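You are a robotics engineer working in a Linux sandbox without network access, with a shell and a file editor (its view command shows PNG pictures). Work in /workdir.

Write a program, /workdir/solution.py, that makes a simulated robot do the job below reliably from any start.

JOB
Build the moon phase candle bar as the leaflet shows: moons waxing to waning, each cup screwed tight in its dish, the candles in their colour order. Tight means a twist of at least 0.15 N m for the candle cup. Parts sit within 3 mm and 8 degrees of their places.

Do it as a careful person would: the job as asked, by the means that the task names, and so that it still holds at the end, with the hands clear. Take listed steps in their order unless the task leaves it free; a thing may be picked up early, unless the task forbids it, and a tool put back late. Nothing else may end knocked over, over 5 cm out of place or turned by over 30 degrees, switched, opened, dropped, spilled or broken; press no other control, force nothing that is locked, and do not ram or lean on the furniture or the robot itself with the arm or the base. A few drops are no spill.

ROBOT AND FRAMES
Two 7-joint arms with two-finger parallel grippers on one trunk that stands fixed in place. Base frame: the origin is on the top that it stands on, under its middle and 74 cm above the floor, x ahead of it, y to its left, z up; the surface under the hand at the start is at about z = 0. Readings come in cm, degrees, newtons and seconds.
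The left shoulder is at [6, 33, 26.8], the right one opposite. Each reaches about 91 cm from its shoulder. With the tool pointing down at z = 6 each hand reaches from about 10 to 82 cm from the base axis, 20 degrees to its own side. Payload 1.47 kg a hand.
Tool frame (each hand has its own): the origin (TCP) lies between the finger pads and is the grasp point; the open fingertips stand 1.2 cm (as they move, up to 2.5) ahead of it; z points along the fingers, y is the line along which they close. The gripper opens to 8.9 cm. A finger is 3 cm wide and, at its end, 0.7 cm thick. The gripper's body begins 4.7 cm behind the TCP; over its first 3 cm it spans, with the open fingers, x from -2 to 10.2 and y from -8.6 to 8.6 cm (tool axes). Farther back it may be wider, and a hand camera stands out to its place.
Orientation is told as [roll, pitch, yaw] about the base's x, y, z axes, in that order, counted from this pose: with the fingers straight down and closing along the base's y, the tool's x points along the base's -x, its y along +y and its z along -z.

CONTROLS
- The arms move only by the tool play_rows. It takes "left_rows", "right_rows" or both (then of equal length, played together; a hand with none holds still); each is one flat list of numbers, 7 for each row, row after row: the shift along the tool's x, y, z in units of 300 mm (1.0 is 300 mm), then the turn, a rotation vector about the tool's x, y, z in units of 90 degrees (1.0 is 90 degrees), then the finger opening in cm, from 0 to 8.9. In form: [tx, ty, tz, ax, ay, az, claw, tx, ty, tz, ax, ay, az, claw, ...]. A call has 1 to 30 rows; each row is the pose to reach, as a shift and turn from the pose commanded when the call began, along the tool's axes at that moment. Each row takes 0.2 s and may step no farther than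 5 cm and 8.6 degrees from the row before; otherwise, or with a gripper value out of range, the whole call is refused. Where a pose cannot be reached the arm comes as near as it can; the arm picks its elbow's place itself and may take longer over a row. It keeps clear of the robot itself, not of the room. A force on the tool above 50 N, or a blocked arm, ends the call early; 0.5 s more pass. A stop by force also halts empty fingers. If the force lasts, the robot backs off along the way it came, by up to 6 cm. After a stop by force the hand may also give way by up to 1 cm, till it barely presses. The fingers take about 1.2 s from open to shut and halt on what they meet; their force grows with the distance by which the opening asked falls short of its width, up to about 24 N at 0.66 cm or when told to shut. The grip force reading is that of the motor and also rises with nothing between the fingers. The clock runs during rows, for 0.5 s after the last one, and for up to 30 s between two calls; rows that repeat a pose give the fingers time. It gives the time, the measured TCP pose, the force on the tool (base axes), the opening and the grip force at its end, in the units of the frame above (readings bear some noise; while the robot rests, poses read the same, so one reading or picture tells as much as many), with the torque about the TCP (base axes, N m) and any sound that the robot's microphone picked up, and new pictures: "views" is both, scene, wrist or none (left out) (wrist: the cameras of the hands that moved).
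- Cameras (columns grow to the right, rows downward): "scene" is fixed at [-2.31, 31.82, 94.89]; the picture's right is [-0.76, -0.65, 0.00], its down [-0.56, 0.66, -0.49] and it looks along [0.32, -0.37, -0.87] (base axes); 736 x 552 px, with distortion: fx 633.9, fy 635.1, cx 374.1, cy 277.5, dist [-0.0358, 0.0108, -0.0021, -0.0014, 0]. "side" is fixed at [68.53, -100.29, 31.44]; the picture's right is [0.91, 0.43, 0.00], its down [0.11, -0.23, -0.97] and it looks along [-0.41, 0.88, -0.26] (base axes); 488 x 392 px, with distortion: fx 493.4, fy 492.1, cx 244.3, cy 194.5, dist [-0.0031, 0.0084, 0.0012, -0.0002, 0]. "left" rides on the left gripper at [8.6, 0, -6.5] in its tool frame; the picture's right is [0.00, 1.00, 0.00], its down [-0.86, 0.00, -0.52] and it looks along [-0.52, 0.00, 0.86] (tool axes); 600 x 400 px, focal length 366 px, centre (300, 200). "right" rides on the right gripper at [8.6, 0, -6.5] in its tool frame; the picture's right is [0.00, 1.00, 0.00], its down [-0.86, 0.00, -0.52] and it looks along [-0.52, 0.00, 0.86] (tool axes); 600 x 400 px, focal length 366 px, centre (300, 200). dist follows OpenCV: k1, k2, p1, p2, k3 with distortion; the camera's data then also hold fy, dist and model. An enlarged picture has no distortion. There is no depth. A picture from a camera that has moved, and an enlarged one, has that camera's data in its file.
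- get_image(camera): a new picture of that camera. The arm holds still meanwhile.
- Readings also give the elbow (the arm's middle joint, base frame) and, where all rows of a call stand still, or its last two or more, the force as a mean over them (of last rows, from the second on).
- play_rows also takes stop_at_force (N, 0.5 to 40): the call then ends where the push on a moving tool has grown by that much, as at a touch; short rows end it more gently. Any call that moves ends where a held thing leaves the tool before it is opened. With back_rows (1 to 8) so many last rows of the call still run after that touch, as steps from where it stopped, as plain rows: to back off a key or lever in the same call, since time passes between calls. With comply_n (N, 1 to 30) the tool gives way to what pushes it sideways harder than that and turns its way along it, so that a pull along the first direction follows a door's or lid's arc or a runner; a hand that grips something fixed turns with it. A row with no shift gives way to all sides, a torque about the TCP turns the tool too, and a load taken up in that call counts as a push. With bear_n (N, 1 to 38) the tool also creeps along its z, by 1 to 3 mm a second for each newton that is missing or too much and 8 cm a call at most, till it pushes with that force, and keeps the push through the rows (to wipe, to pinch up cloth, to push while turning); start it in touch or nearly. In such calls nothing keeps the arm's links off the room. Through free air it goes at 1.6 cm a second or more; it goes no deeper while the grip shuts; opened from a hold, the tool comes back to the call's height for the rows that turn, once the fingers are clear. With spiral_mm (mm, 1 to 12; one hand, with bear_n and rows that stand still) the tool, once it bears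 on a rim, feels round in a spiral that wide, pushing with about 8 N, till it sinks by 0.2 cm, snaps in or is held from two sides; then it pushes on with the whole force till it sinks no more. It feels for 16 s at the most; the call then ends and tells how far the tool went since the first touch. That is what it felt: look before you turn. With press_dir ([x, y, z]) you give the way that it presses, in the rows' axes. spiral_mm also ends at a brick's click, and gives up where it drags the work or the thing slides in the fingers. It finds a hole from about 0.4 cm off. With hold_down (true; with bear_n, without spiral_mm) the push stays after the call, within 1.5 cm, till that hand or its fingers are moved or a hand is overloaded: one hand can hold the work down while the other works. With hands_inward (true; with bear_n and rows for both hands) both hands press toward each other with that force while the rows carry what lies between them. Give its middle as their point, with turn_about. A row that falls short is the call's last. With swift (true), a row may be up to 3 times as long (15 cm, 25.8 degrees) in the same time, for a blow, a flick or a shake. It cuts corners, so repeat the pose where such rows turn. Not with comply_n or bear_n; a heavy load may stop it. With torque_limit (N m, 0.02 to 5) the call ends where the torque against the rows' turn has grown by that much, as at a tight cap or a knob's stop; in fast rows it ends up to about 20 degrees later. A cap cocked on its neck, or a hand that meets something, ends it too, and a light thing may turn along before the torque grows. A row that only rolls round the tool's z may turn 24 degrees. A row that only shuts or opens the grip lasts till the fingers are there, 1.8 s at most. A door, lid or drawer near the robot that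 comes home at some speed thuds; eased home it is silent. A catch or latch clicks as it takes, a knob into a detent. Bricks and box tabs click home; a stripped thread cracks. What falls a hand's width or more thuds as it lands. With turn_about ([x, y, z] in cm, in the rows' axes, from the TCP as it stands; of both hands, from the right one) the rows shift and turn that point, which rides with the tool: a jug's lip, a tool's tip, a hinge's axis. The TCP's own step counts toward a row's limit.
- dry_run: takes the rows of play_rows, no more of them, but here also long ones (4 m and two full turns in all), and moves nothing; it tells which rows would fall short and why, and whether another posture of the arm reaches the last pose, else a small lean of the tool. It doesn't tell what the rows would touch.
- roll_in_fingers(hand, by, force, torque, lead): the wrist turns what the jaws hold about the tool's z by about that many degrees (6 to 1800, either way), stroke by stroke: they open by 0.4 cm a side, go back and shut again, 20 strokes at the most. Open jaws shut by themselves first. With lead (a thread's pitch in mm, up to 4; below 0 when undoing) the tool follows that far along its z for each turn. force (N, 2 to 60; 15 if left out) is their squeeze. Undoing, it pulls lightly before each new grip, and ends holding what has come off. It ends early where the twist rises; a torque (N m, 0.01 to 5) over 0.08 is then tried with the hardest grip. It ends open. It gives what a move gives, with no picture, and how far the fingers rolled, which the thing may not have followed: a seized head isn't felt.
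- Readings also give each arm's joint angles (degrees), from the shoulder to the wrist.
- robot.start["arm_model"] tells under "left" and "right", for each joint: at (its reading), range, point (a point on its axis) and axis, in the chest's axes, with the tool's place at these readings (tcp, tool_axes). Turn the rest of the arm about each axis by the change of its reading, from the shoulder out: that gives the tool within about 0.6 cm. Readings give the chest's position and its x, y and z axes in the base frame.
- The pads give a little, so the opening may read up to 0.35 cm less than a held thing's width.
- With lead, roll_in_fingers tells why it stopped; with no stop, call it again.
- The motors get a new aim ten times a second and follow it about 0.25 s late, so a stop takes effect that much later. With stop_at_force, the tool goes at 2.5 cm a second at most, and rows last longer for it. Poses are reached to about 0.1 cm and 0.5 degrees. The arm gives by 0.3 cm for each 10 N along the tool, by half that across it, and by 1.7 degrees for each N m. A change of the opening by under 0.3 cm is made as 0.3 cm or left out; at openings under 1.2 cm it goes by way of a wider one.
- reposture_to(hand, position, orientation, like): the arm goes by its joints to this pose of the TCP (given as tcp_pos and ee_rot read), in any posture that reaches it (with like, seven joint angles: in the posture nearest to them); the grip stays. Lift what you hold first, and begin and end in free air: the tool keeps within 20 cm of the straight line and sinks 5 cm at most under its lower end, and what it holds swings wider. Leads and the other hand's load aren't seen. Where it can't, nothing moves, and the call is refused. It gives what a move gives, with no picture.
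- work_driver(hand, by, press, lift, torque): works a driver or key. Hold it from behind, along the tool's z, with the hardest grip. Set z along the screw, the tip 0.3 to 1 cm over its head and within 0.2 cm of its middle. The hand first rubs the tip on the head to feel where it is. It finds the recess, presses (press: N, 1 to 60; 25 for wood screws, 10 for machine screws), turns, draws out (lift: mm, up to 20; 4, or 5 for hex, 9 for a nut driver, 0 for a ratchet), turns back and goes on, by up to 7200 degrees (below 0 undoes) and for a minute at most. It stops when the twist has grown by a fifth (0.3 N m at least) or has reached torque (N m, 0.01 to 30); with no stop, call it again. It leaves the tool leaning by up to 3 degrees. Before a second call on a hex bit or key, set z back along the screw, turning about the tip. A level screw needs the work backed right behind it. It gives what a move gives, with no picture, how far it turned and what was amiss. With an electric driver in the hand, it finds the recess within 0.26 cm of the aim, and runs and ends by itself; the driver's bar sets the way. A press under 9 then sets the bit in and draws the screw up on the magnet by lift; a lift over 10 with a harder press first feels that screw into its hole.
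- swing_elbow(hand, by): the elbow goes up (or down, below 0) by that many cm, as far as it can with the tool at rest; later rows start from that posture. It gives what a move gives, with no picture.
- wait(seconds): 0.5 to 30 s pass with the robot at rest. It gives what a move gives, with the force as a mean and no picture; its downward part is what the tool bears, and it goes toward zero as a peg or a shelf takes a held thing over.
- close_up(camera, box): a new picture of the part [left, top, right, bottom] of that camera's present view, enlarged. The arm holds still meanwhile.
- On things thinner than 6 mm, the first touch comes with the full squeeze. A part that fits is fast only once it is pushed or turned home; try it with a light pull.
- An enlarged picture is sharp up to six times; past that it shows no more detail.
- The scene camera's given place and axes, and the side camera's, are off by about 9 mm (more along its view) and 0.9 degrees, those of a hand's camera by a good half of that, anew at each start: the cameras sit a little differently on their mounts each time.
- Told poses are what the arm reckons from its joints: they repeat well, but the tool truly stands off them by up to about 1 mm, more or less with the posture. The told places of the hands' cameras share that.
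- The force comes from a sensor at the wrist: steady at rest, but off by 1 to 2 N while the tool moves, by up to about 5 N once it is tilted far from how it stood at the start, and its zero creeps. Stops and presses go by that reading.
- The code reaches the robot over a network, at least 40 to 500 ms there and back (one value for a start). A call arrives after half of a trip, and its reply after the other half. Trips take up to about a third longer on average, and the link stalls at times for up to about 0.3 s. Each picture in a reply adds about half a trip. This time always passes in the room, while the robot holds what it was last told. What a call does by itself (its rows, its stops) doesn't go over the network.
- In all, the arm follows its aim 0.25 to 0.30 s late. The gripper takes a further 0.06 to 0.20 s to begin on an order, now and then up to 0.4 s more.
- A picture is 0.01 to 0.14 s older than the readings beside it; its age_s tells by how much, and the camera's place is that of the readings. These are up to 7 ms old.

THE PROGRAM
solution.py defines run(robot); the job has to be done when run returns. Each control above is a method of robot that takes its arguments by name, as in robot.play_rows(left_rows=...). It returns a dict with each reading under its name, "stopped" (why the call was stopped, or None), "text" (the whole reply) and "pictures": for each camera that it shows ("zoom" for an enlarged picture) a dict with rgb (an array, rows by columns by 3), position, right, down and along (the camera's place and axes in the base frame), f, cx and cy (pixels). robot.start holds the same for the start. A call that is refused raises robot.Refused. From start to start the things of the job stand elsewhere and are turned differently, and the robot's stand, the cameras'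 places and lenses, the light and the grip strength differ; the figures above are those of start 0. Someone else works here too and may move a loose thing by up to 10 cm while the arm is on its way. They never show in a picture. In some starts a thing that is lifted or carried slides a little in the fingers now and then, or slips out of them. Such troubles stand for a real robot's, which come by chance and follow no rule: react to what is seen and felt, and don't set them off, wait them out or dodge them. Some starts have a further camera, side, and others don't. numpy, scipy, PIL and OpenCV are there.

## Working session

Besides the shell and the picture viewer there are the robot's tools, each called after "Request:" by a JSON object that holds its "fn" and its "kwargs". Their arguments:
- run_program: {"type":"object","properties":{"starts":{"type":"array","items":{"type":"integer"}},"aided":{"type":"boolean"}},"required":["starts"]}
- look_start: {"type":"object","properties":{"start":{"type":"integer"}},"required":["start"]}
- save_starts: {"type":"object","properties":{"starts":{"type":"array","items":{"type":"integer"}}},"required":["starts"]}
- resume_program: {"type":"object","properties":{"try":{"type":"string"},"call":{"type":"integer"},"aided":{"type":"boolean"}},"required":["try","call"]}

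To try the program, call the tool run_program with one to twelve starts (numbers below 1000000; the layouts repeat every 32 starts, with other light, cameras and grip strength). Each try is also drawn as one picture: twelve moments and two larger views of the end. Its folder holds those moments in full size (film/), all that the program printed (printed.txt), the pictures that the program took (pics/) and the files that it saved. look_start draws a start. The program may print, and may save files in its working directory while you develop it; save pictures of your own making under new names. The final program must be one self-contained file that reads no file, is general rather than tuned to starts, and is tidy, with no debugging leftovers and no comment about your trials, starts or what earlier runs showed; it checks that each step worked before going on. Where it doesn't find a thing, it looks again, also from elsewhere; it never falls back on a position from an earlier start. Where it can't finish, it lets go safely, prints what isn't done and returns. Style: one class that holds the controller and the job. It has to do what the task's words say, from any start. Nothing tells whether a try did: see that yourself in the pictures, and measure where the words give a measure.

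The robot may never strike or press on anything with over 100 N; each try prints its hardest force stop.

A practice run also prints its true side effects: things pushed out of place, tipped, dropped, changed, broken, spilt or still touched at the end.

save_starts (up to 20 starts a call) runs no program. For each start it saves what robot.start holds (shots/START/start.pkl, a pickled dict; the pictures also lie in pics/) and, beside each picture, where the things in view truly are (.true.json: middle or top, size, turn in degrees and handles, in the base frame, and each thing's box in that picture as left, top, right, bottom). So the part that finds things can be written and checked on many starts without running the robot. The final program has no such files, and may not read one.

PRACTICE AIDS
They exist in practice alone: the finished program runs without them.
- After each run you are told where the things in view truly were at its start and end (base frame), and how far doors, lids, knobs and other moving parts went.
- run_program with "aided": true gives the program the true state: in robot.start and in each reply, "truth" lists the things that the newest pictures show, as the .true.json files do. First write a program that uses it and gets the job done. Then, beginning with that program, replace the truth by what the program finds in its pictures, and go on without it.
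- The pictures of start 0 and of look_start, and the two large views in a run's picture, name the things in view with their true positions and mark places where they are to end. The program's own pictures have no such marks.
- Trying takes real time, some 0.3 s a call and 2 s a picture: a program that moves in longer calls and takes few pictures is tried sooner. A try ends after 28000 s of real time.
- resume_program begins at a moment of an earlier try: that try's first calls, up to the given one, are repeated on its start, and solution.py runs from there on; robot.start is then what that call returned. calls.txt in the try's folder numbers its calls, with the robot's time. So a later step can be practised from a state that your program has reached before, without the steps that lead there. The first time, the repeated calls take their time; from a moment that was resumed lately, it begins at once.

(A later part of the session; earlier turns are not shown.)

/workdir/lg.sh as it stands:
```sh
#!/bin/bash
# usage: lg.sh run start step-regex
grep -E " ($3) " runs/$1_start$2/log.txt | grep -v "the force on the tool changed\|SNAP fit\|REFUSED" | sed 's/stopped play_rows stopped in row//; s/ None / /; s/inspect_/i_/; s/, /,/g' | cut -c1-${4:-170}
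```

Request:
{"fn": "run_program", "kwargs": {"starts": [22,23,24,25,26,27,28,29,30,31], "aided": false}}

```text
start 22: the program ran to its end; ended at 2366 s after 1221 calls; force stops 0; side effects: none; picture: runs/050_start22/film.png
truly, at the start (base frame, cm): candle bar middle [21.6, -19.7, 1.7], turned -86.0 degrees; crescent moon middle [33.1, 3.0, 4.1], turned -91.0 degrees; half moon middle [36.8, -55.0, 4.1], turned 94.0 degrees; gibbous moon middle [33.2, 14.2, 4.1], turned -91.0 degrees; full moon middle [33.1, 9.1, 4.1], turned -91.0 degrees; gibbous moon middle [36.4, -49.1, 4.1], turned -86.0 degrees; half moon middle [33.0, -1.5, 4.1], turned 89.0 degrees; crescent moon middle [35.9, -42.1, 4.1], turned -86.0 degrees; drip dish middle [20.1, 13.6, 0.6], turned 172.0 degrees; drip dish middle [41.4, 9.0, 0.6], turned -89.0 degrees; drip dish middle [16.2, -49.4, 0.6], turned 53.0 degrees; drip dish middle [4.9, -42.0, 0.6], turned 16.0 degrees; chime candle middle [33.8, -21.4, 5.6], turned -92.0 degrees; chime candle middle [33.9, -16.2, 5.6], turned -92.0 degrees; chime candle middle [33.7, -26.6, 5.6], turned -92.0 degrees; chime candle middle [34.1, -11.0, 5.6], turned -92.0 degrees
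truly, at the end (base frame, cm): candle bar middle [21.4, -19.6, 1.7], turned -85.0 degrees; crescent moon middle [23.7, -2.5, 4.3], turned -85.0 degrees; half moon middle [25.9, -30.3, 4.3], turned 95.0 degrees; gibbous moon middle [24.6, -14.1, 4.3], turned -86.0 degrees; full moon middle [25.0, -19.3, 4.3], turned -85.0 degrees; gibbous moon middle [25.4, -24.6, 4.3], turned 95.0 degrees; half moon middle [24.1, -8.3, 4.3], turned -85.0 degrees; crescent moon middle [26.3, -36.1, 4.3], turned 95.0 degrees; drip dish middle [17.8, -4.8, 2.7], turned 116.0 degrees; drip dish middle [18.6, -14.8, 2.7], turned -85.0 degrees; drip dish middle [20.2, -34.7, 2.8], turned 131.0 degrees; drip dish middle [19.4, -24.8, 2.8], turned -146.0 degrees; chime candle middle [33.8, -21.4, 5.6], turned -92.0 degrees; chime candle middle [33.9, -16.2, 5.6], turned -92.0 degrees; chime candle middle [33.7, -26.6, 5.6], turned -92.0 degrees; chime candle middle [34.1, -11.0, 5.6], turned -92.0 degrees
cup 3: the cup neither tightens nor comes off
cup 3: the cup does not go into its place
cup 3: the cup does not go into its place
cup 3: the cup does not go into its place
cup 3: the cup does not go into its place
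Traceback (most recent call last):
  File "solution.py", line 1588, in job
    try: c.build()
         ~~~~~~~^^
  File "solution.py", line 1473, in build
    self.achieve((kind, index))
    ~~~~~~~~~~~~^^^^^^^^^^^^^^^
  File "solution.py", line 1451, in achieve
    self.place(key)
    ~~~~~~~~~~^^^^^
  File "solution.py", line 1577, in place
    if time.time() - T0 > LIMIT: raise RuntimeError('dev limit')
                                 ^^^^^^^^^^^^^^^^^^^^^^^^^^^^^^^
RuntimeError: dev limit

Not done: cup 3, cup 4, candle 1, candle 2, candle 3, candle 4
done 13 calls 1203 t 2365.5 real 5440 cpu 262 MB 369

start 23: the program ran to its end; ended at 1386 s after 666 calls; force stops 0; side effects: none; picture: runs/050_start23/film.png
truly, at the start (base frame, cm): candle bar middle [27.2, 0.0, 1.7], turned -93.0 degrees; crescent moon middle [38.3, 17.0, 4.1], turned -89.0 degrees; half moon middle [33.5, -42.2, 4.1], turned 114.0 degrees; gibbous moon middle [38.2, 28.2, 4.1], turned -89.0 degrees; full moon middle [38.2, 23.1, 4.1], turned -89.0 degrees; gibbous moon middle [31.1, -36.8, 4.1], turned -66.0 degrees; half moon middle [38.4, 12.5, 4.1], turned 91.0 degrees; crescent moon middle [28.3, -30.4, 4.1], turned -66.0 degrees; drip dish middle [31.0, 28.5, 0.6], turned 104.0 degrees; drip dish middle [9.7, 7.2, 0.6], turned 94.0 degrees; drip dish middle [10.2, -48.0, 0.6], turned -151.0 degrees; drip dish middle [48.3, -33.0, 0.6], turned 109.0 degrees; chime candle middle [40.9, -9.6, 5.6], turned -90.0 degrees; chime candle middle [40.9, -4.4, 5.6], turned -90.0 degrees; chime candle middle [40.9, -14.8, 5.6], turned -90.0 degrees; chime candle middle [41.0, 0.8, 5.6], turned -90.0 degrees
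truly, at the end (base frame, cm): candle bar middle [27.1, 0.0, 1.7], turned -93.0 degrees; crescent moon middle [31.5, 16.7, 4.3], turned -93.0 degrees; half moon middle [30.2, -11.2, 4.3], turned 87.0 degrees; gibbous moon middle [31.0, 5.1, 4.3], turned -93.0 degrees; full moon middle [30.7, -0.1, 4.3], turned -93.0 degrees; gibbous moon middle [30.5, -5.4, 4.3], turned 87.0 degrees; half moon middle [31.3, 10.9, 4.3], turned -93.0 degrees; crescent moon middle [29.9, -17.0, 4.3], turned 87.0 degrees; drip dish middle [25.5, 15.1, 2.7], turned 101.0 degrees; drip dish middle [25.0, 5.1, 2.7], turned -119.0 degrees; drip dish middle [24.1, -14.8, 2.7], turned 41.0 degrees; drip dish middle [24.5, -4.8, 2.7], turned 103.0 degrees; chime candle middle [25.5, 15.1, 8.9], turned -93.0 degrees; chime candle middle [25.0, 5.1, 8.9], turned -108.0 degrees; chime candle middle [24.5, -4.9, 8.9], turned -63.0 degrees; chime candle middle [24.0, -14.9, 8.9], turned -93.0 degrees
The candle bar is built.
done 19 calls 661 t 1386.4 real 3136 cpu 95 MB 291

start 24: the program ran to its end; ended at 1490 s after 630 calls; force stops 0; side effects: none; picture: runs/050_start24/film.png
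truly, at the start (base frame, cm): candle bar middle [24.5, -29.5, 1.7], turned -81.0 degrees; crescent moon middle [38.9, -2.6, 4.1], turned -95.0 degrees; half moon middle [38.8, -56.0, 4.1], turned 84.0 degrees; gibbous moon middle [39.8, 8.5, 4.1], turned -95.0 degrees; full moon middle [39.4, 3.5, 4.1], turned -95.0 degrees; gibbous moon middle [39.4, -50.2, 4.1], turned -96.0 degrees; half moon middle [38.5, -7.1, 4.1], turned 85.0 degrees; crescent moon middle [40.2, -43.2, 4.1], turned -96.0 degrees; drip dish middle [23.5, 2.0, 0.6], turned -89.0 degrees; drip dish middle [36.6, 20.0, 0.6], turned 162.0 degrees; drip dish middle [17.9, -62.4, 0.6], turned 114.0 degrees; drip dish middle [24.9, -73.4, 0.6], turned -99.0 degrees; chime candle middle [39.0, -26.0, 5.6], turned -95.0 degrees; chime candle middle [39.4, -20.8, 5.6], turned -95.0 degrees; chime candle middle [38.5, -31.2, 5.6], turned -95.0 degrees; chime candle middle [39.9, -15.7, 5.6], turned -95.0 degrees
truly, at the end (base frame, cm): candle bar middle [25.0, -29.2, 1.7], turned -80.0 degrees; crescent moon middle [25.6, -12.0, 4.3], turned -80.0 degrees; half moon middle [30.5, -39.5, 4.3], turned 100.0 degrees; gibbous moon middle [27.6, -23.4, 4.3], turned -80.0 degrees; full moon middle [28.5, -28.6, 4.3], turned -80.0 degrees; gibbous moon middle [29.4, -33.8, 4.3], turned 100.0 degrees; half moon middle [26.6, -17.7, 4.3], turned -80.0 degrees; crescent moon middle [31.5, -45.2, 4.3], turned 100.0 degrees; drip dish middle [21.8, -24.7, 2.7], turned -35.0 degrees; drip dish middle [20.1, -14.9, 2.7], turned -159.0 degrees; drip dish middle [23.5, -34.5, 2.7], turned -141.0 degrees; drip dish middle [25.2, -44.4, 2.7], turned -90.0 degrees; chime candle middle [20.1, -14.9, 8.9], turned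 -115.0 degrees; chime candle middle [21.8, -24.7, 8.9], turned -70.0 degrees; chime candle middle [23.5, -34.6, 8.9], turned -26.0 degrees; chime candle middle [25.2, -44.4, 8.9], turned -161.0 degrees
The candle bar is built.
done 19 calls 627 t 1489.8 real 3147 cpu 87 MB 286

start 25: the program ran to its end; ended at 1676 s after 734 calls; force stops 0; side effects: none; picture: runs/050_start25/film.png
truly, at the start (base frame, cm): candle bar middle [28.9, -20.8, 1.7], turned -90.0 degrees; crescent moon middle [38.5, 1.6, 4.1], turned -90.0 degrees; half moon middle [38.5, -51.4, 4.1], turned 90.0 degrees; gibbous moon middle [38.5, 12.8, 4.1], turned -90.0 degrees; full moon middle [38.5, 7.8, 4.1], turned -90.0 degrees; gibbous moon middle [38.5, -45.6, 4.1], turned -90.0 degrees; half moon middle [38.5, -2.8, 4.1], turned 90.0 degrees; crescent moon middle [38.5, -38.6, 4.1], turned -90.0 degrees; drip dish middle [18.6, 6.0, 0.6], turned 128.0 degrees; drip dish middle [28.5, 27.3, 0.6], turned -9.0 degrees; drip dish middle [11.4, -44.2, 0.6], turned -27.0 degrees; drip dish middle [23.0, -47.5, 0.6], turned 106.0 degrees; chime candle middle [42.3, -23.7, 5.6], turned -103.0 degrees; chime candle middle [43.5, -18.6, 5.6], turned -103.0 degrees; chime candle middle [41.2, -28.8, 5.6], turned -103.0 degrees; chime candle middle [44.7, -13.6, 5.6], turned -103.0 degrees
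truly, at the end (base frame, cm): candle bar middle [28.8, -20.6, 1.7], turned -90.0 degrees; crescent moon middle [32.5, -3.8, 4.3], turned -90.0 degrees; half moon middle [32.4, -31.7, 4.3], turned 90.0 degrees; gibbous moon middle [32.5, -15.4, 4.3], turned -91.0 degrees; full moon middle [32.4, -20.6, 4.3], turned -91.0 degrees; gibbous moon middle [32.4, -25.9, 4.3], turned 90.0 degrees; half moon middle [32.5, -9.6, 4.3], turned -91.0 degrees; crescent moon middle [32.4, -37.5, 4.3], turned 90.0 degrees; drip dish middle [26.5, -15.6, 2.7], turned 52.0 degrees; drip dish middle [26.6, -5.6, 2.7], turned -84.0 degrees; drip dish middle [26.5, -25.6, 2.7], turned 30.0 degrees; drip dish middle [26.4, -35.6, 2.7], turned -164.0 degrees; chime candle middle [26.5, -5.6, 8.9], turned -119.0 degrees; chime candle middle [26.5, -15.6, 8.9], turned -133.0 degrees; chime candle middle [26.4, -25.6, 8.9], turned -89.0 degrees; chime candle middle [26.4, -35.6, 8.9], turned -149.0 degrees
cup 3: the cup is not in the hand
cup 4: the cup is not in the hand
The candle bar is built.
done 19 calls 731 t 1676.0 real 3444 cpu 104 MB 316

start 26: the program ran to its end; ended at 2042 s after 781 calls; force stops 0; side effects: none; picture: runs/050_start26/film.png
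truly, at the start (base frame, cm): candle bar middle [25.8, 24.9, 1.7], turned -92.0 degrees; crescent moon middle [38.5, 46.6, 4.1], turned -90.0 degrees; half moon middle [36.9, -8.1, 4.1], turned 82.0 degrees; gibbous moon middle [38.5, 57.8, 4.1], turned -90.0 degrees; full moon middle [38.5, 52.8, 4.1], turned -90.0 degrees; gibbous moon middle [37.8, -2.3, 4.1], turned -98.0 degrees; half moon middle [38.5, 42.1, 4.1], turned 90.0 degrees; crescent moon middle [38.8, 4.6, 4.1], turned -98.0 degrees; drip dish middle [47.9, 69.3, 0.6], turned -133.0 degrees; drip dish middle [13.3, 25.0, 0.6], turned 114.0 degrees; drip dish middle [14.6, -16.6, 0.6], turned -44.0 degrees; drip dish middle [13.0, -0.6, 0.6], turned 86.0 degrees; chime candle middle [37.3, 21.7, 5.6], turned -90.0 degrees; chime candle middle [37.3, 26.9, 5.6], turned -90.0 degrees; chime candle middle [37.3, 16.5, 5.6], turned -90.0 degrees; chime candle middle [37.3, 32.1, 5.6], turned -90.0 degrees
truly, at the end (base frame, cm): candle bar middle [25.5, 25.4, 1.7], turned -92.0 degrees; crescent moon middle [29.8, 42.1, 4.3], turned -92.0 degrees; half moon middle [28.7, 14.2, 4.3], turned 88.0 degrees; gibbous moon middle [29.3, 30.5, 4.3], turned -92.0 degrees; full moon middle [29.1, 25.3, 4.3], turned 88.0 degrees; gibbous moon middle [28.9, 20.0, 4.3], turned 88.0 degrees; half moon middle [29.6, 36.3, 4.3], turned -92.0 degrees; crescent moon middle [28.4, 8.4, 4.3], turned 87.0 degrees; drip dish middle [23.8, 40.5, 2.7], turned -166.0 degrees; drip dish middle [23.3, 30.6, 2.7], turned -144.0 degrees; drip dish middle [22.5, 10.5, 2.7], turned -129.0 degrees; drip dish middle [23.0, 20.5, 2.7], turned 130.0 degrees; chime candle middle [23.7, 40.5, 8.9], turned -168.0 degrees; chime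 candle middle [23.3, 30.6, 8.9], turned -93.0 degrees; chime candle middle [22.9, 20.5, 8.9], turned -138.0 degrees; chime candle middle [22.5, 10.6, 8.9], turned -153.0 degrees
dish 2: the dish is not in the hand
dish 4: the arm was stopped on its way
The candle bar is built.
done 19 calls 780 t 2042.0 real 4466 cpu 115 MB 311

start 27: the program ran to its end; ended at 1509 s after 674 calls; force stops 0; side effects: none; picture: runs/050_start27/film.png
truly, at the start (base frame, cm): candle bar middle [26.3, -27.1, 1.7], turned -95.0 degrees; crescent moon middle [39.5, -1.7, 4.1], turned -90.0 degrees; half moon middle [40.0, -57.7, 4.1], turned 90.0 degrees; gibbous moon middle [39.5, 9.5, 4.1], turned -90.0 degrees; full moon middle [39.5, 4.5, 4.1], turned -90.0 degrees; gibbous moon middle [40.0, -51.8, 4.1], turned -90.0 degrees; half moon middle [39.4, -6.2, 4.1], turned 90.0 degrees; crescent moon middle [40.1, -44.8, 4.1], turned -90.0 degrees; drip dish middle [17.9, 15.6, 0.6], turned 96.0 degrees; drip dish middle [17.8, -0.2, 0.6], turned -5.0 degrees; drip dish middle [51.5, -48.3, 0.6], turned 89.0 degrees; drip dish middle [7.1, -60.2, 0.6], turned -106.0 degrees; chime candle middle [41.4, -28.7, 5.6], turned -77.0 degrees; chime candle middle [40.3, -23.7, 5.6], turned -77.0 degrees; chime candle middle [42.6, -33.8, 5.6], turned -77.0 degrees; chime candle middle [39.2, -18.6, 5.6], turned -77.0 degrees
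truly, at the end (base frame, cm): candle bar middle [26.3, -27.0, 1.7], turned -95.0 degrees; crescent moon middle [31.2, -10.5, 4.3], turned -95.0 degrees; half moon middle [29.0, -38.3, 4.3], turned 85.0 degrees; gibbous moon middle [30.3, -22.1, 4.3], turned -95.0 degrees; full moon middle [29.9, -27.3, 4.3], turned -95.0 degrees; gibbous moon middle [29.4, -32.5, 4.3], turned 86.0 degrees; half moon middle [30.8, -16.3, 4.3], turned -95.0 degrees; crescent moon middle [28.5, -44.1, 4.3], turned 86.0 degrees; drip dish middle [25.2, -11.8, 2.7], turned 13.0 degrees; drip dish middle [24.4, -21.8, 2.7], turned 50.0 degrees; drip dish middle [23.5, -31.8, 2.7], turned 144.0 degrees; drip dish middle [22.7, -41.7, 2.7], turned -21.0 degrees; chime candle middle [25.1, -11.9, 8.9], turned 38.0 degrees; chime candle middle [24.3, -21.8, 8.9], turned -82.0 degrees; chime candle middle [23.5, -31.8, 8.9], turned -23.0 degrees; chime candle middle [22.7, -41.8, 8.9], turned -142.0 degrees
The candle bar is built.
done 19 calls 669 t 1508.9 real 3129 cpu 99 MB 292

start 28: the program ran to its end; ended at 1632 s after 701 calls; force stops 0; side effects: none; picture: runs/050_start28/film.png
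truly, at the start (base frame, cm): candle bar middle [26.1, -17.6, 1.7], turned -96.0 degrees; crescent moon middle [47.4, 7.7, 4.1], turned -73.0 degrees; half moon middle [40.1, -50.2, 4.1], turned 87.0 degrees; gibbous moon middle [44.1, 18.4, 4.1], turned -73.0 degrees; full moon middle [45.6, 13.6, 4.1], turned -73.0 degrees; gibbous moon middle [40.3, -44.3, 4.1], turned -93.0 degrees; half moon middle [48.7, 3.4, 4.1], turned 107.0 degrees; crescent moon middle [40.7, -37.3, 4.1], turned -93.0 degrees; drip dish middle [19.7, 18.1, 0.6], turned -166.0 degrees; drip dish middle [10.4, -11.5, 0.6], turned -134.0 degrees; drip dish middle [16.7, -57.0, 0.6], turned 177.0 degrees; drip dish middle [49.7, -45.1, 0.6], turned 131.0 degrees; chime candle middle [40.1, -19.0, 5.6], turned -101.0 degrees; chime candle middle [41.1, -13.9, 5.6], turned -101.0 degrees; chime candle middle [39.1, -24.1, 5.6], turned -101.0 degrees; chime candle middle [42.1, -8.8, 5.6], turned -101.0 degrees
truly, at the end (base frame, cm): candle bar middle [26.6, -17.8, 1.7], turned -94.0 degrees; crescent moon middle [31.4, -1.3, 4.3], turned -94.0 degrees; half moon middle [29.5, -29.1, 4.3], turned 86.0 degrees; gibbous moon middle [30.6, -12.8, 4.3], turned -94.0 degrees; full moon middle [30.2, -18.1, 4.3], turned -94.0 degrees; gibbous moon middle [29.9, -23.3, 4.3], turned 86.0 degrees; half moon middle [31.0, -7.0, 4.3], turned -94.0 degrees; crescent moon middle [29.1, -34.9, 4.3], turned 85.0 degrees; drip dish middle [25.3, -2.7, 2.7], turned 160.0 degrees; drip dish middle [24.6, -12.7, 2.7], turned -93.0 degrees; drip dish middle [23.3, -32.7, 2.7], turned -126.0 degrees; drip dish middle [23.9, -22.7, 2.7], turned 157.0 degrees; chime candle middle [25.2, -2.7, 8.9], turned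 -119.0 degrees; chime candle middle [24.6, -12.7, 8.9], turned -134.0 degrees; chime candle middle [23.9, -22.7, 8.9], turned -45.0 degrees; chime candle middle [23.2, -32.7, 8.9], turned -29.0 degrees
cup 2: the cup is not where it was
The candle bar is built.
done 19 calls 698 t 1632.3 real 3565 cpu 109 MB 337

start 29: the program ran to its end; ended at 2513 s after 1117 calls; force stops 0; side effects: none; picture: runs/050_start29/film.png
truly, at the start (base frame, cm): candle bar middle [21.1, -10.5, 1.7], turned -97.0 degrees; crescent moon middle [34.2, 13.2, 4.1], turned -91.0 degrees; half moon middle [34.6, -39.9, 4.1], turned 90.0 degrees; gibbous moon middle [34.4, 24.4, 4.1], turned -91.0 degrees; full moon middle [34.3, 19.4, 4.1], turned -91.0 degrees; gibbous moon middle [34.6, -34.0, 4.1], turned -90.0 degrees; half moon middle [34.1, 8.7, 4.1], turned 89.0 degrees; crescent moon middle [34.6, -27.0, 4.1], turned -90.0 degrees; drip dish middle [42.9, 11.6, 0.6], turned 52.0 degrees; drip dish middle [6.1, 19.0, 0.6], turned -32.0 degrees; drip dish middle [9.4, -48.9, 0.6], turned -120.0 degrees; drip dish middle [23.4, -43.8, 0.6], turned 43.0 degrees; chime candle middle [34.0, -10.9, 5.6], turned -93.0 degrees; chime candle middle [34.3, -5.7, 5.6], turned -93.0 degrees; chime candle middle [33.8, -16.1, 5.6], turned -93.0 degrees; chime candle middle [34.5, -0.5, 5.6], turned -93.0 degrees
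truly, at the end (base frame, cm): candle bar middle [21.0, -10.1, 1.7], turned -98.0 degrees; crescent moon middle [26.8, 6.1, 4.3], turned -98.0 degrees; half moon middle [23.1, -21.5, 4.3], turned 82.0 degrees; gibbous moon middle [25.2, -5.4, 4.3], turned -98.0 degrees; full moon middle [24.6, -10.6, 4.3], turned -98.0 degrees; gibbous moon middle [23.8, -15.8, 4.3], turned 82.0 degrees; half moon middle [26.0, 0.4, 4.3], turned -98.0 degrees; crescent moon middle [22.3, -27.3, 4.3], turned 82.0 degrees; drip dish middle [19.3, -4.8, 2.7], turned 59.0 degrees; drip dish middle [20.7, 5.1, 2.7], turned -10.0 degrees; drip dish middle [16.6, -24.6, 2.8], turned -37.0 degrees; drip dish middle [18.0, -14.7, 2.7], turned 81.0 degrees; chime candle middle [20.7, 5.1, 8.9], turned -100.0 degrees; chime candle middle [34.3, -5.7, 5.6], turned -93.0 degrees; chime candle middle [33.8, -16.1, 5.6], turned -93.0 degrees; chime candle middle [34.5, -0.5, 5.6], turned -93.0 degrees
cup 4: the cup is not in the hand
cup 4: the arm cannot get down there
cup 4: no cup for this place is in sight
cup 4: no cup for this place is in sight
cup 4: no cup for this place is in sight
Traceback (most recent call last):
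  File "solution.py", line 1588, in job
    try: c.build()
         ~~~~~~~^^
  File "solution.py", line 1473, in build
    self.achieve((kind, index))
    ~~~~~~~~~~~~^^^^^^^^^^^^^^^
  File "solution.py", line 1451, in achieve
    self.place(key)
    ~~~~~~~~~~^^^^^
  File "solution.py", line 1577, in place
    if time.time() - T0 > LIMIT: raise RuntimeError('dev limit')
                                 ^^^^^^^^^^^^^^^^^^^^^^^^^^^^^^^
RuntimeError: dev limit

Not done: cup 4, candle 2, candle 3, candle 4
done 15 calls 1083 t 2512.7 real 5454 cpu 230 MB 356

start 30: the program ran to its end; ended at 1989 s after 806 calls; force stops 0; side effects: none; picture: runs/050_start30/film.png
truly, at the start (base frame, cm): candle bar middle [25.9, -2.2, 1.7], turned -86.0 degrees; crescent moon middle [39.5, 15.7, 4.1], turned -84.0 degrees; half moon middle [38.2, -39.1, 4.1], turned 84.0 degrees; gibbous moon middle [38.2, 26.9, 4.1], turned -84.0 degrees; full moon middle [38.8, 21.8, 4.1], turned -84.0 degrees; gibbous moon middle [38.8, -33.2, 4.1], turned -96.0 degrees; half moon middle [39.9, 11.3, 4.1], turned 96.0 degrees; crescent moon middle [39.5, -26.2, 4.1], turned -96.0 degrees; drip dish middle [54.9, 24.9, 0.6], turned 0.0 degrees; drip dish middle [12.4, 14.8, 0.6], turned 82.0 degrees; drip dish middle [30.4, -31.4, 0.6], turned 109.0 degrees; drip dish middle [20.5, -45.6, 0.6], turned -112.0 degrees; chime candle middle [39.1, -9.3, 5.6], turned -96.0 degrees; chime candle middle [39.7, -4.2, 5.6], turned -96.0 degrees; chime candle middle [38.6, -14.5, 5.6], turned -96.0 degrees; chime candle middle [40.2, 1.0, 5.6], turned -96.0 degrees
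truly, at the end (base frame, cm): candle bar middle [25.7, -2.3, 1.7], turned -87.0 degrees; crescent moon middle [28.3, 14.8, 4.3], turned -87.0 degrees; half moon middle [29.9, -13.1, 4.3], turned 94.0 degrees; gibbous moon middle [29.0, 3.2, 4.3], turned -87.0 degrees; full moon middle [29.3, -2.1, 4.3], turned -87.0 degrees; gibbous moon middle [29.6, -7.3, 4.3], turned 93.0 degrees; half moon middle [28.7, 9.0, 4.3], turned -87.0 degrees; crescent moon middle [30.3, -18.9, 4.3], turned 93.0 degrees; drip dish middle [22.5, 12.5, 2.7], turned -72.0 degrees; drip dish middle [23.0, 2.5, 2.7], turned -21.0 degrees; drip dish middle [23.6, -7.5, 2.7], turned 120.0 degrees; drip dish middle [24.2, -17.4, 2.7], turned -80.0 degrees; chime candle middle [22.5, 12.5, 8.9], turned -107.0 degrees; chime candle middle [23.0, 2.6, 8.9], turned -108.0 degrees; chime candle middle [23.6, -7.4, 8.9], turned -78.0 degrees; chime candle middle [24.2, -17.4, 8.9], turned -108.0 degrees
cup 2: the arm was stopped on its way
cup 2: the cup is not where it was
The candle bar is built.
done 19 calls 794 t 1989.1 real 3912 cpu 130 MB 314

start 31: the program ran to its end; ended at 1514 s after 742 calls; force stops 0; side effects: none; picture: runs/050_start31/film.png
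truly, at the start (base frame, cm): candle bar middle [26.9, -4.4, 1.7], turned -88.0 degrees; crescent moon middle [40.7, 20.0, 4.1], turned -95.0 degrees; half moon middle [38.3, -38.9, 4.1], turned 83.0 degrees; gibbous moon middle [41.7, 31.1, 4.1], turned -95.0 degrees; full moon middle [41.3, 26.1, 4.1], turned -95.0 degrees; gibbous moon middle [39.0, -33.0, 4.1], turned -97.0 degrees; half moon middle [40.3, 15.5, 4.1], turned 85.0 degrees; crescent moon middle [39.8, -26.0, 4.1], turned -97.0 degrees; drip dish middle [27.4, 27.4, 0.6], turned -178.0 degrees; drip dish middle [17.2, 34.7, 0.6], turned 26.0 degrees; drip dish middle [13.4, 3.3, 0.6], turned 179.0 degrees; drip dish middle [25.2, -33.6, 0.6], turned -67.0 degrees; chime candle middle [38.4, -9.4, 5.6], turned -95.0 degrees; chime candle middle [38.8, -4.2, 5.6], turned -95.0 degrees; chime candle middle [37.9, -14.6, 5.6], turned -95.0 degrees; chime candle middle [39.3, 1.0, 5.6], turned -95.0 degrees
truly, at the end (base frame, cm): candle bar middle [26.6, -4.1, 1.7], turned -88.0 degrees; crescent moon middle [29.6, 12.8, 4.3], turned -88.0 degrees; half moon middle [30.5, -15.1, 4.3], turned 92.0 degrees; gibbous moon middle [30.0, 1.2, 4.3], turned -89.0 degrees; full moon middle [30.1, -4.0, 4.3], turned -88.0 degrees; gibbous moon middle [30.3, -9.3, 4.3], turned 92.0 degrees; half moon middle [29.8, 7.0, 4.3], turned -89.0 degrees; crescent moon middle [30.7, -20.9, 4.3], turned 92.0 degrees; drip dish middle [24.0, 0.8, 2.7], turned 123.0 degrees; drip dish middle [23.7, 10.8, 2.7], turned -166.0 degrees; drip dish middle [24.4, -9.2, 2.7], turned 46.0 degrees; drip dish middle [24.7, -19.2, 2.7], turned -66.0 degrees; chime candle middle [23.7, 10.8, 8.9], turned -108.0 degrees; chime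 candle middle [24.0, 0.8, 8.9], turned -108.0 degrees; chime candle middle [24.3, -9.2, 8.9], turned -79.0 degrees; chime candle middle [24.6, -19.2, 8.9], turned -108.0 degrees
cup 3: the cup is not where it was
The candle bar is built.
done 19 calls 739 t 1514.2 real 3229 cpu 125 MB 303
```

```bash
cd /workdir; ./lg.sh 050 22 cup2 175 | grep -v "vias\|SNAP" | head -62
```

```text
492 t1096 cup2 sight i_cup cup [40.17,-22.81,1.2] ax [0.99,0.17,0.0] d [-0.01,-0.09] score 0.85
495 t1104 cup2 sight i_cup cup [40.14,-22.7,1.2] ax [0.99,0.16,0.0] d [-0.03,0.11] score 0.87
495 t1104 cup2 stage to [54.0,-54.0,1.2] ax [-0.5,0.87,0.0]
495 t1104 cup2 take right cup cost 3.49 tilt 0.0 q [17,-8,0,151,0,38,7]
500 t1112 cup2 sight take cup [40.02,-22.82,1.2] ax [0.98,0.22,0.0] d [-0.12,-0.13] score 0.86
504 t1122 cup2 held w 2.38
510 t1133 cup2 lower -0.02 F [0.7,0.3,0.4]
514 t1140 cup2 sight i_cup cup [53.67,-54.17,1.2] ax [0.0,1.0,0.0] d [-0.33,-0.17] score 0.89
516 t1142 cup2 sight i_cup cup [53.71,-54.06,1.2] ax [-0.04,1.0,0.0] d [0.04,0.11] score 0.88
516 t1142 cup2 stage to [54.0,-54.0,1.55] ax [0.0,0.0,1.0]
516 t1142 cup2 take right cup cost 2.73 tilt -35.0 q [-43,43,5,81,23,81,40]
520 t1149 cup2 sight take cup [53.75,-53.94,1.2] ax [0.06,-1.0,-0.0] d [0.03,0.12] score 0.84
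524 t1159 cup2 held w 2.38
530 t1171 cup2 lower -0.08 F [0.4,-0.2,0.3]
536 t1181 cup2 sight i_cup cup [54.13,-54.11,1.55] ax [0.0,0.0,1.0] d [0.13,-0.11] score 0.86
538 t1184 cup2 sight i_cup cup [54.15,-54.06,1.55] ax [0.0,0.0,1.0] d [0.02,0.05] score 0.85
538 t1184 cup2 take right cup cost 2.71 tilt 0.0 q [-24,19,0,113,0,48,6]
542 t1188 cup2 sight take cup [54.02,-53.99,1.55] ax [0.0,0.0,1.0] d [-0.13,0.07] score 0.86
546 t1198 cup2 held w 2.21
554 t1211 cup2 bar d [0.0,-0.13] 0.03
556 t1216 cup2 lower 0.41 F [0.2,-0.4,-1.0]
557 t1219 cup2 press {} -0.01 off [-0.0,0.02]
559 t1283 cup2 ['fingers rolled: 540.0','strokes: 7'] [21.2,-25.45,6.97] q [-48,-28,57,162,-142,-40,122]
560 t1345 cup2 stopped roll_in_fingers the arm was blocked (hand on something outside); the commanded pose is [21.34,-25.38,6.78] F [0.9,0.2,0.0] w 3.46
560 t1345 cup2 ['fingers rolled: 420.0','strokes: 8'] [21.34,-25.38,6.78] q [-51,-23,61,160,-146,-39,68]
565 t1353 cup2 SETBACK the cup neither tightens nor comes off
611 t1413 cup2 bar d [0.06,-0.11] 1.13
611 t1413 cup2 stock 20 4s cagr(34,-21)62 caye(34,-16)67 care(34,-27)69 cabl(34,-11)75 cu(30,-65)73
652 t1473 cup2 bar d [-0.01,-0.06] -0.09
652 t1473 cup2 stock 40 10s cagr(34,-21)68 caye(34,-16)69 care(34,-27)76 cabl(34,-11)86 cu(30,-65)74
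656 t1493 cup2 sight i_cup cup [30.55,-64.85,1.2] ax [0.99,-0.12,0.0] d [0.11,0.05] score 0.91
658 t1496 cup2 sight i_cup cup [30.56,-64.85,1.2] ax [0.99,-0.13,0.0] d [0.0,-0.0] score 0.87
658 t1496 cup2 stage to [18.0,-60.0,1.55] ax [0.0,0.0,1.0]
658 t1496 cup2 take right cup cost 4.48 tilt -35.0 q [-36,29,-2,103,-17,79,-24]
662 t1503 cup2 sight take cup [30.38,-64.87,1.2] ax [0.99,-0.15,0.0] d [-0.18,-0.02] score 0.81
666 t1513 cup2 held w 2.41
671 t1523 cup2 lower -0.08 F [0.5,-0.6,0.5]
676 t1532 cup2 sight i_cup cup [18.14,-60.06,1.55] ax [0.0,0.0,1.0] d [0.14,-0.06] score 0.85
678 t1534 cup2 sight i_cup cup [17.99,-60.01,1.55] ax [0.0,0.0,1.0] d [-0.15,0.05] score 0.86
678 t1534 cup2 take right cup cost 2.76 tilt 0.0 q [-66,-23,0,161,0,42,-6]
682 t1538 cup2 sight take cup [18.03,-60.03,1.55] ax [0.0,0.0,1.0] d [0.04,-0.02] score 0.83
686 t1548 cup2 held w 2.41
696 t1562 cup2 bar d [0.01,-0.01] 0.1
697 t1565 cup2 lower 2.79 F [0.5,0.1,0.8]
701 t1568 cup2 bar d [0.02,-0.03] -0.03
702 t1572 cup2 lower 2.71 F [0.5,0.1,-0.1]
706 t1576 cup2 bar d [0.0,0.02] -0.09
707 t1580 cup2 lower 2.69 F [0.4,0.1,1.1]
708 t1582 cup2 SETBACK the cup does not go into its place
708 t1582 cup2 put back
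719 t1601 cup2 lower -0.06 F [0.9,0.2,0.5]
764 t1661 cup2 bar d [-0.03,0.11] 0.05
764 t1661 cup2 stock 20 5s cagr(34,-21)62 caye(34,-16)67 care(34,-27)67 cabl(34,-11)75 cu(18,-60)75
805 t1724 cup2 bar d [0.0,-0.07] -0.04
805 t1724 cup2 stock 40 10s cagr(34,-21)68 caye(34,-16)69 care(34,-27)76 cabl(34,-11)87 cu(18,-60)63
808 t1741 cup2 sight i_cup cup [17.79,-59.74,1.2] ax [-0.78,0.63,0.0] d [-0.32,0.16] score 0.85
810 t1743 cup2 sight i_cup cup [18.01,-60.13,1.55] ax [0.0,0.0,1.0] d [0.22,-0.39] score 0.86
810 t1743 cup2 take right cup cost 2.75 tilt 0.0 q [-66,-23,0,161,0,42,-6]
814 t1748 cup2 sight take cup [18.04,-60.09,1.55] ax [0.0,0.0,1.0] d [0.03,0.04] score 0.84
818 t1758 cup2 held w 2.41
828 t1771 cup2 bar d [-0.03,-0.02] 0.1
829 t1774 cup2 lower 2.72 F [0.5,0.0,0.5]
```

```bash
cd /workdir && ./lg.sh 050 29 cup3 190 | grep -v "vias\|SNAP" | head -56
```

```text
497 t1253 cup3 sight i_cup cup [46.46,-46.51,1.2] ax [0.98,0.22,0.0] d [0.13,0.12] score 0.86
499 t1256 cup3 sight i_cup cup [46.48,-46.51,1.2] ax [0.98,0.22,0.0] d [0.01,0.0] score 0.86
499 t1256 cup3 stage to [50.0,-56.0,1.2] ax [-0.87,0.5,0.0]
499 t1256 cup3 take right cup cost 1.32 tilt -25.0 q [-25,-7,5,155,55,17,96]
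503 t1261 cup3 sight take cup [46.54,-46.45,1.2] ax [0.96,0.29,0.0] d [0.06,0.06] score 0.87
506 t1268 cup3 SETBACK the cup is not in the hand
552 t1340 cup3 bar d [-0.03,-0.02] -0.12
552 t1340 cup3 stock 20 4s cagr(34,-11)65 caye(34,-6)59 care(34,-16)64 cabl(35,-0)73 cu(41,-44)75
556 t1356 cup3 sight i_cup cup [41.34,-43.71,1.2] ax [-0.81,0.59,0.0] d [0.11,0.05] score 0.87
558 t1362 cup3 sight i_cup cup [41.19,-43.65,1.2] ax [-0.82,0.57,0.0] d [-0.14,0.06] score 0.88
558 t1362 cup3 stage to [34.0,-54.0,1.2] ax [1.0,0.0,0.0]
558 t1362 cup3 take right cup cost 7.87 tilt -0.0 q [-16,-6,0,148,0,38,109]
563 t1375 cup3 sight take cup [41.25,-43.82,1.2] ax [0.8,-0.6,-0.0] d [0.06,-0.17] score 0.9
567 t1386 cup3 held w 2.99
571 t1395 cup3 lower 0.08 F [0.1,-1.0,0.0]
575 t1400 cup3 sight i_cup cup [34.16,-53.95,1.2] ax [1.0,0.0,0.0] d [0.16,0.05] score 0.89
577 t1403 cup3 sight i_cup cup [34.03,-53.93,1.2] ax [1.0,-0.01,0.0] d [-0.13,0.02] score 0.88
577 t1403 cup3 stage to [26.0,-52.0,1.55] ax [0.0,0.0,1.0]
577 t1403 cup3 take right cup cost 4.53 tilt -35.0 q [-23,23,-2,112,-13,78,-17]
581 t1411 cup3 sight take cup [33.97,-54.03,1.2] ax [1.0,0.04,0.0] d [-0.06,-0.1] score 0.81
585 t1422 cup3 held w 2.35
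590 t1433 cup3 lower -0.1 F [-0.1,-0.5,0.5]
595 t1443 cup3 sight i_cup cup [26.12,-52.03,1.55] ax [0.0,0.0,1.0] d [0.12,-0.03] score 0.85
597 t1446 cup3 sight i_cup cup [26.12,-51.99,1.55] ax [0.0,0.0,1.0] d [0.0,0.04] score 0.85
597 t1446 cup3 take right cup cost 3.31 tilt 0.0 q [-43,-28,0,164,0,44,2]
601 t1451 cup3 sight take cup [26.13,-51.99,1.55] ax [0.0,0.0,1.0] d [0.01,0.01] score 0.86
605 t1462 cup3 held w 2.41
614 t1475 cup3 bar d [0.03,-0.02] 0.03
616 t1482 cup3 lower 0.05 F [-0.8,-1.2,-0.9]
618 t1516 cup3 stopped roll_in_fingers the arm has no room for the strokes [16.6,-24.64,6.89] F [-0.6,-1.1,0.6] w 2.32
618 t1516 cup3 ['fingers rolled: 31.0','strokes: 3'] [16.6,-24.64,6.89] q [104,-31,-44,169,144,-40,-4]
625 t1559 cup3 stopped roll_in_fingers the arm has no room for the strokes [16.58,-24.66,6.83] F [0.2,-1.1,0.2] w 2.32
625 t1559 cup3 ['fingers rolled: 53.0','strokes: 4'] [16.58,-24.66,6.83] q [102,-32,-43,170,144,-40,-2]
639 t1587 cup3 BLOCKED right the arm cannot get there [-1,-33,20,161,-159,-52,151] -> [5,-33,20,161,-165,-52,157]
651 t1645 cup3 stopped roll_in_fingers the arm has no room for the strokes [16.59,-24.7,6.87] F [0.2,-1.3,0.1] w 2.2
651 t1645 cup3 ['fingers rolled: 3.0','strokes: 3'] [16.59,-24.7,6.87] q [114,-41,-51,172,134,-46,10]
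659 t1691 cup3 stopped roll_in_fingers the arm has no room for the strokes [16.61,-24.68,6.89] F [-0.1,-1.3,-0.3] w 2.2
659 t1691 cup3 ['fingers rolled: 53.0','strokes: 4'] [16.61,-24.68,6.89] q [106,-36,-47,170,141,-42,2]
669 t1714 cup3 BLOCKED right the arm cannot get there [1,-33,24,161,-153,-50,153] -> [2,-33,23,160,-164,-52,158]
680 t1765 cup3 stopped roll_in_fingers the arm has no room for the strokes [16.59,-24.73,6.88] F [-0.4,-1.0,0.1] w 2.35
680 t1765 cup3 ['fingers rolled: 14.0','strokes: 4'] [16.59,-24.73,6.88] q [74,-22,-26,167,162,-34,-22]
685 t1773 cup3 BLOCKED right the arm cannot get down there [113,-55,-42,166,143,-66,-45] -> [115,-57,-43,166,142,-67,-42]
694 t1793 cup3 BLOCKED right the arm cannot get there [7,-33,18,162,-152,-50,139] -> [3,-33,21,161,-165,-52,150]
702 t1810 cup3 BLOCKED right the arm cannot get down there [113,-56,-42,166,143,-66,-44] -> [115,-57,-43,166,142,-67,-42]
707 t1819 cup3 BLOCKED right the arm cannot get there [85,-39,-28,160,159,-56,-45] -> [86,-39,-29,163,158,-54,-41]
716 t1844 cup3 BLOCKED right the arm cannot get there [5,-33,20,160,-162,-51,144] -> [3,-33,21,161,-165,-52,150]
723 t1864 cup3 BLOCKED right the arm cannot get down there [114,-56,-42,166,142,-66,-43] -> [115,-57,-43,166,142,-67,-42]
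723 t1864 cup3 SETBACK the arm cannot get down there
723 t1864 cup3 put back
770 t1934 cup3 bar d [-0.04,0.04] -0.06
770 t1934 cup3 stock 20 3s cagr(34,-11)60 caye(34,-6)61 care(34,-16)62 cabl(35,-0)72
811 t2004 cup3 bar d [0.03,-0.05] -0.06
811 t2004 cup3 stock 40 13s cagr(34,-11)81 caye(34,-6)80 care(34,-16)79 cabl(35,-1)84
811 t2004 cup3 SETBACK no cup for this place is in sight
853 t2081 cup3 bar d [-0.05,0.03] 0.04
853 t2081 cup3 stock 20 7s cagr(34,-11)60 caye(34,-6)60 care(34,-16)62 cabl(35,-0)73
```

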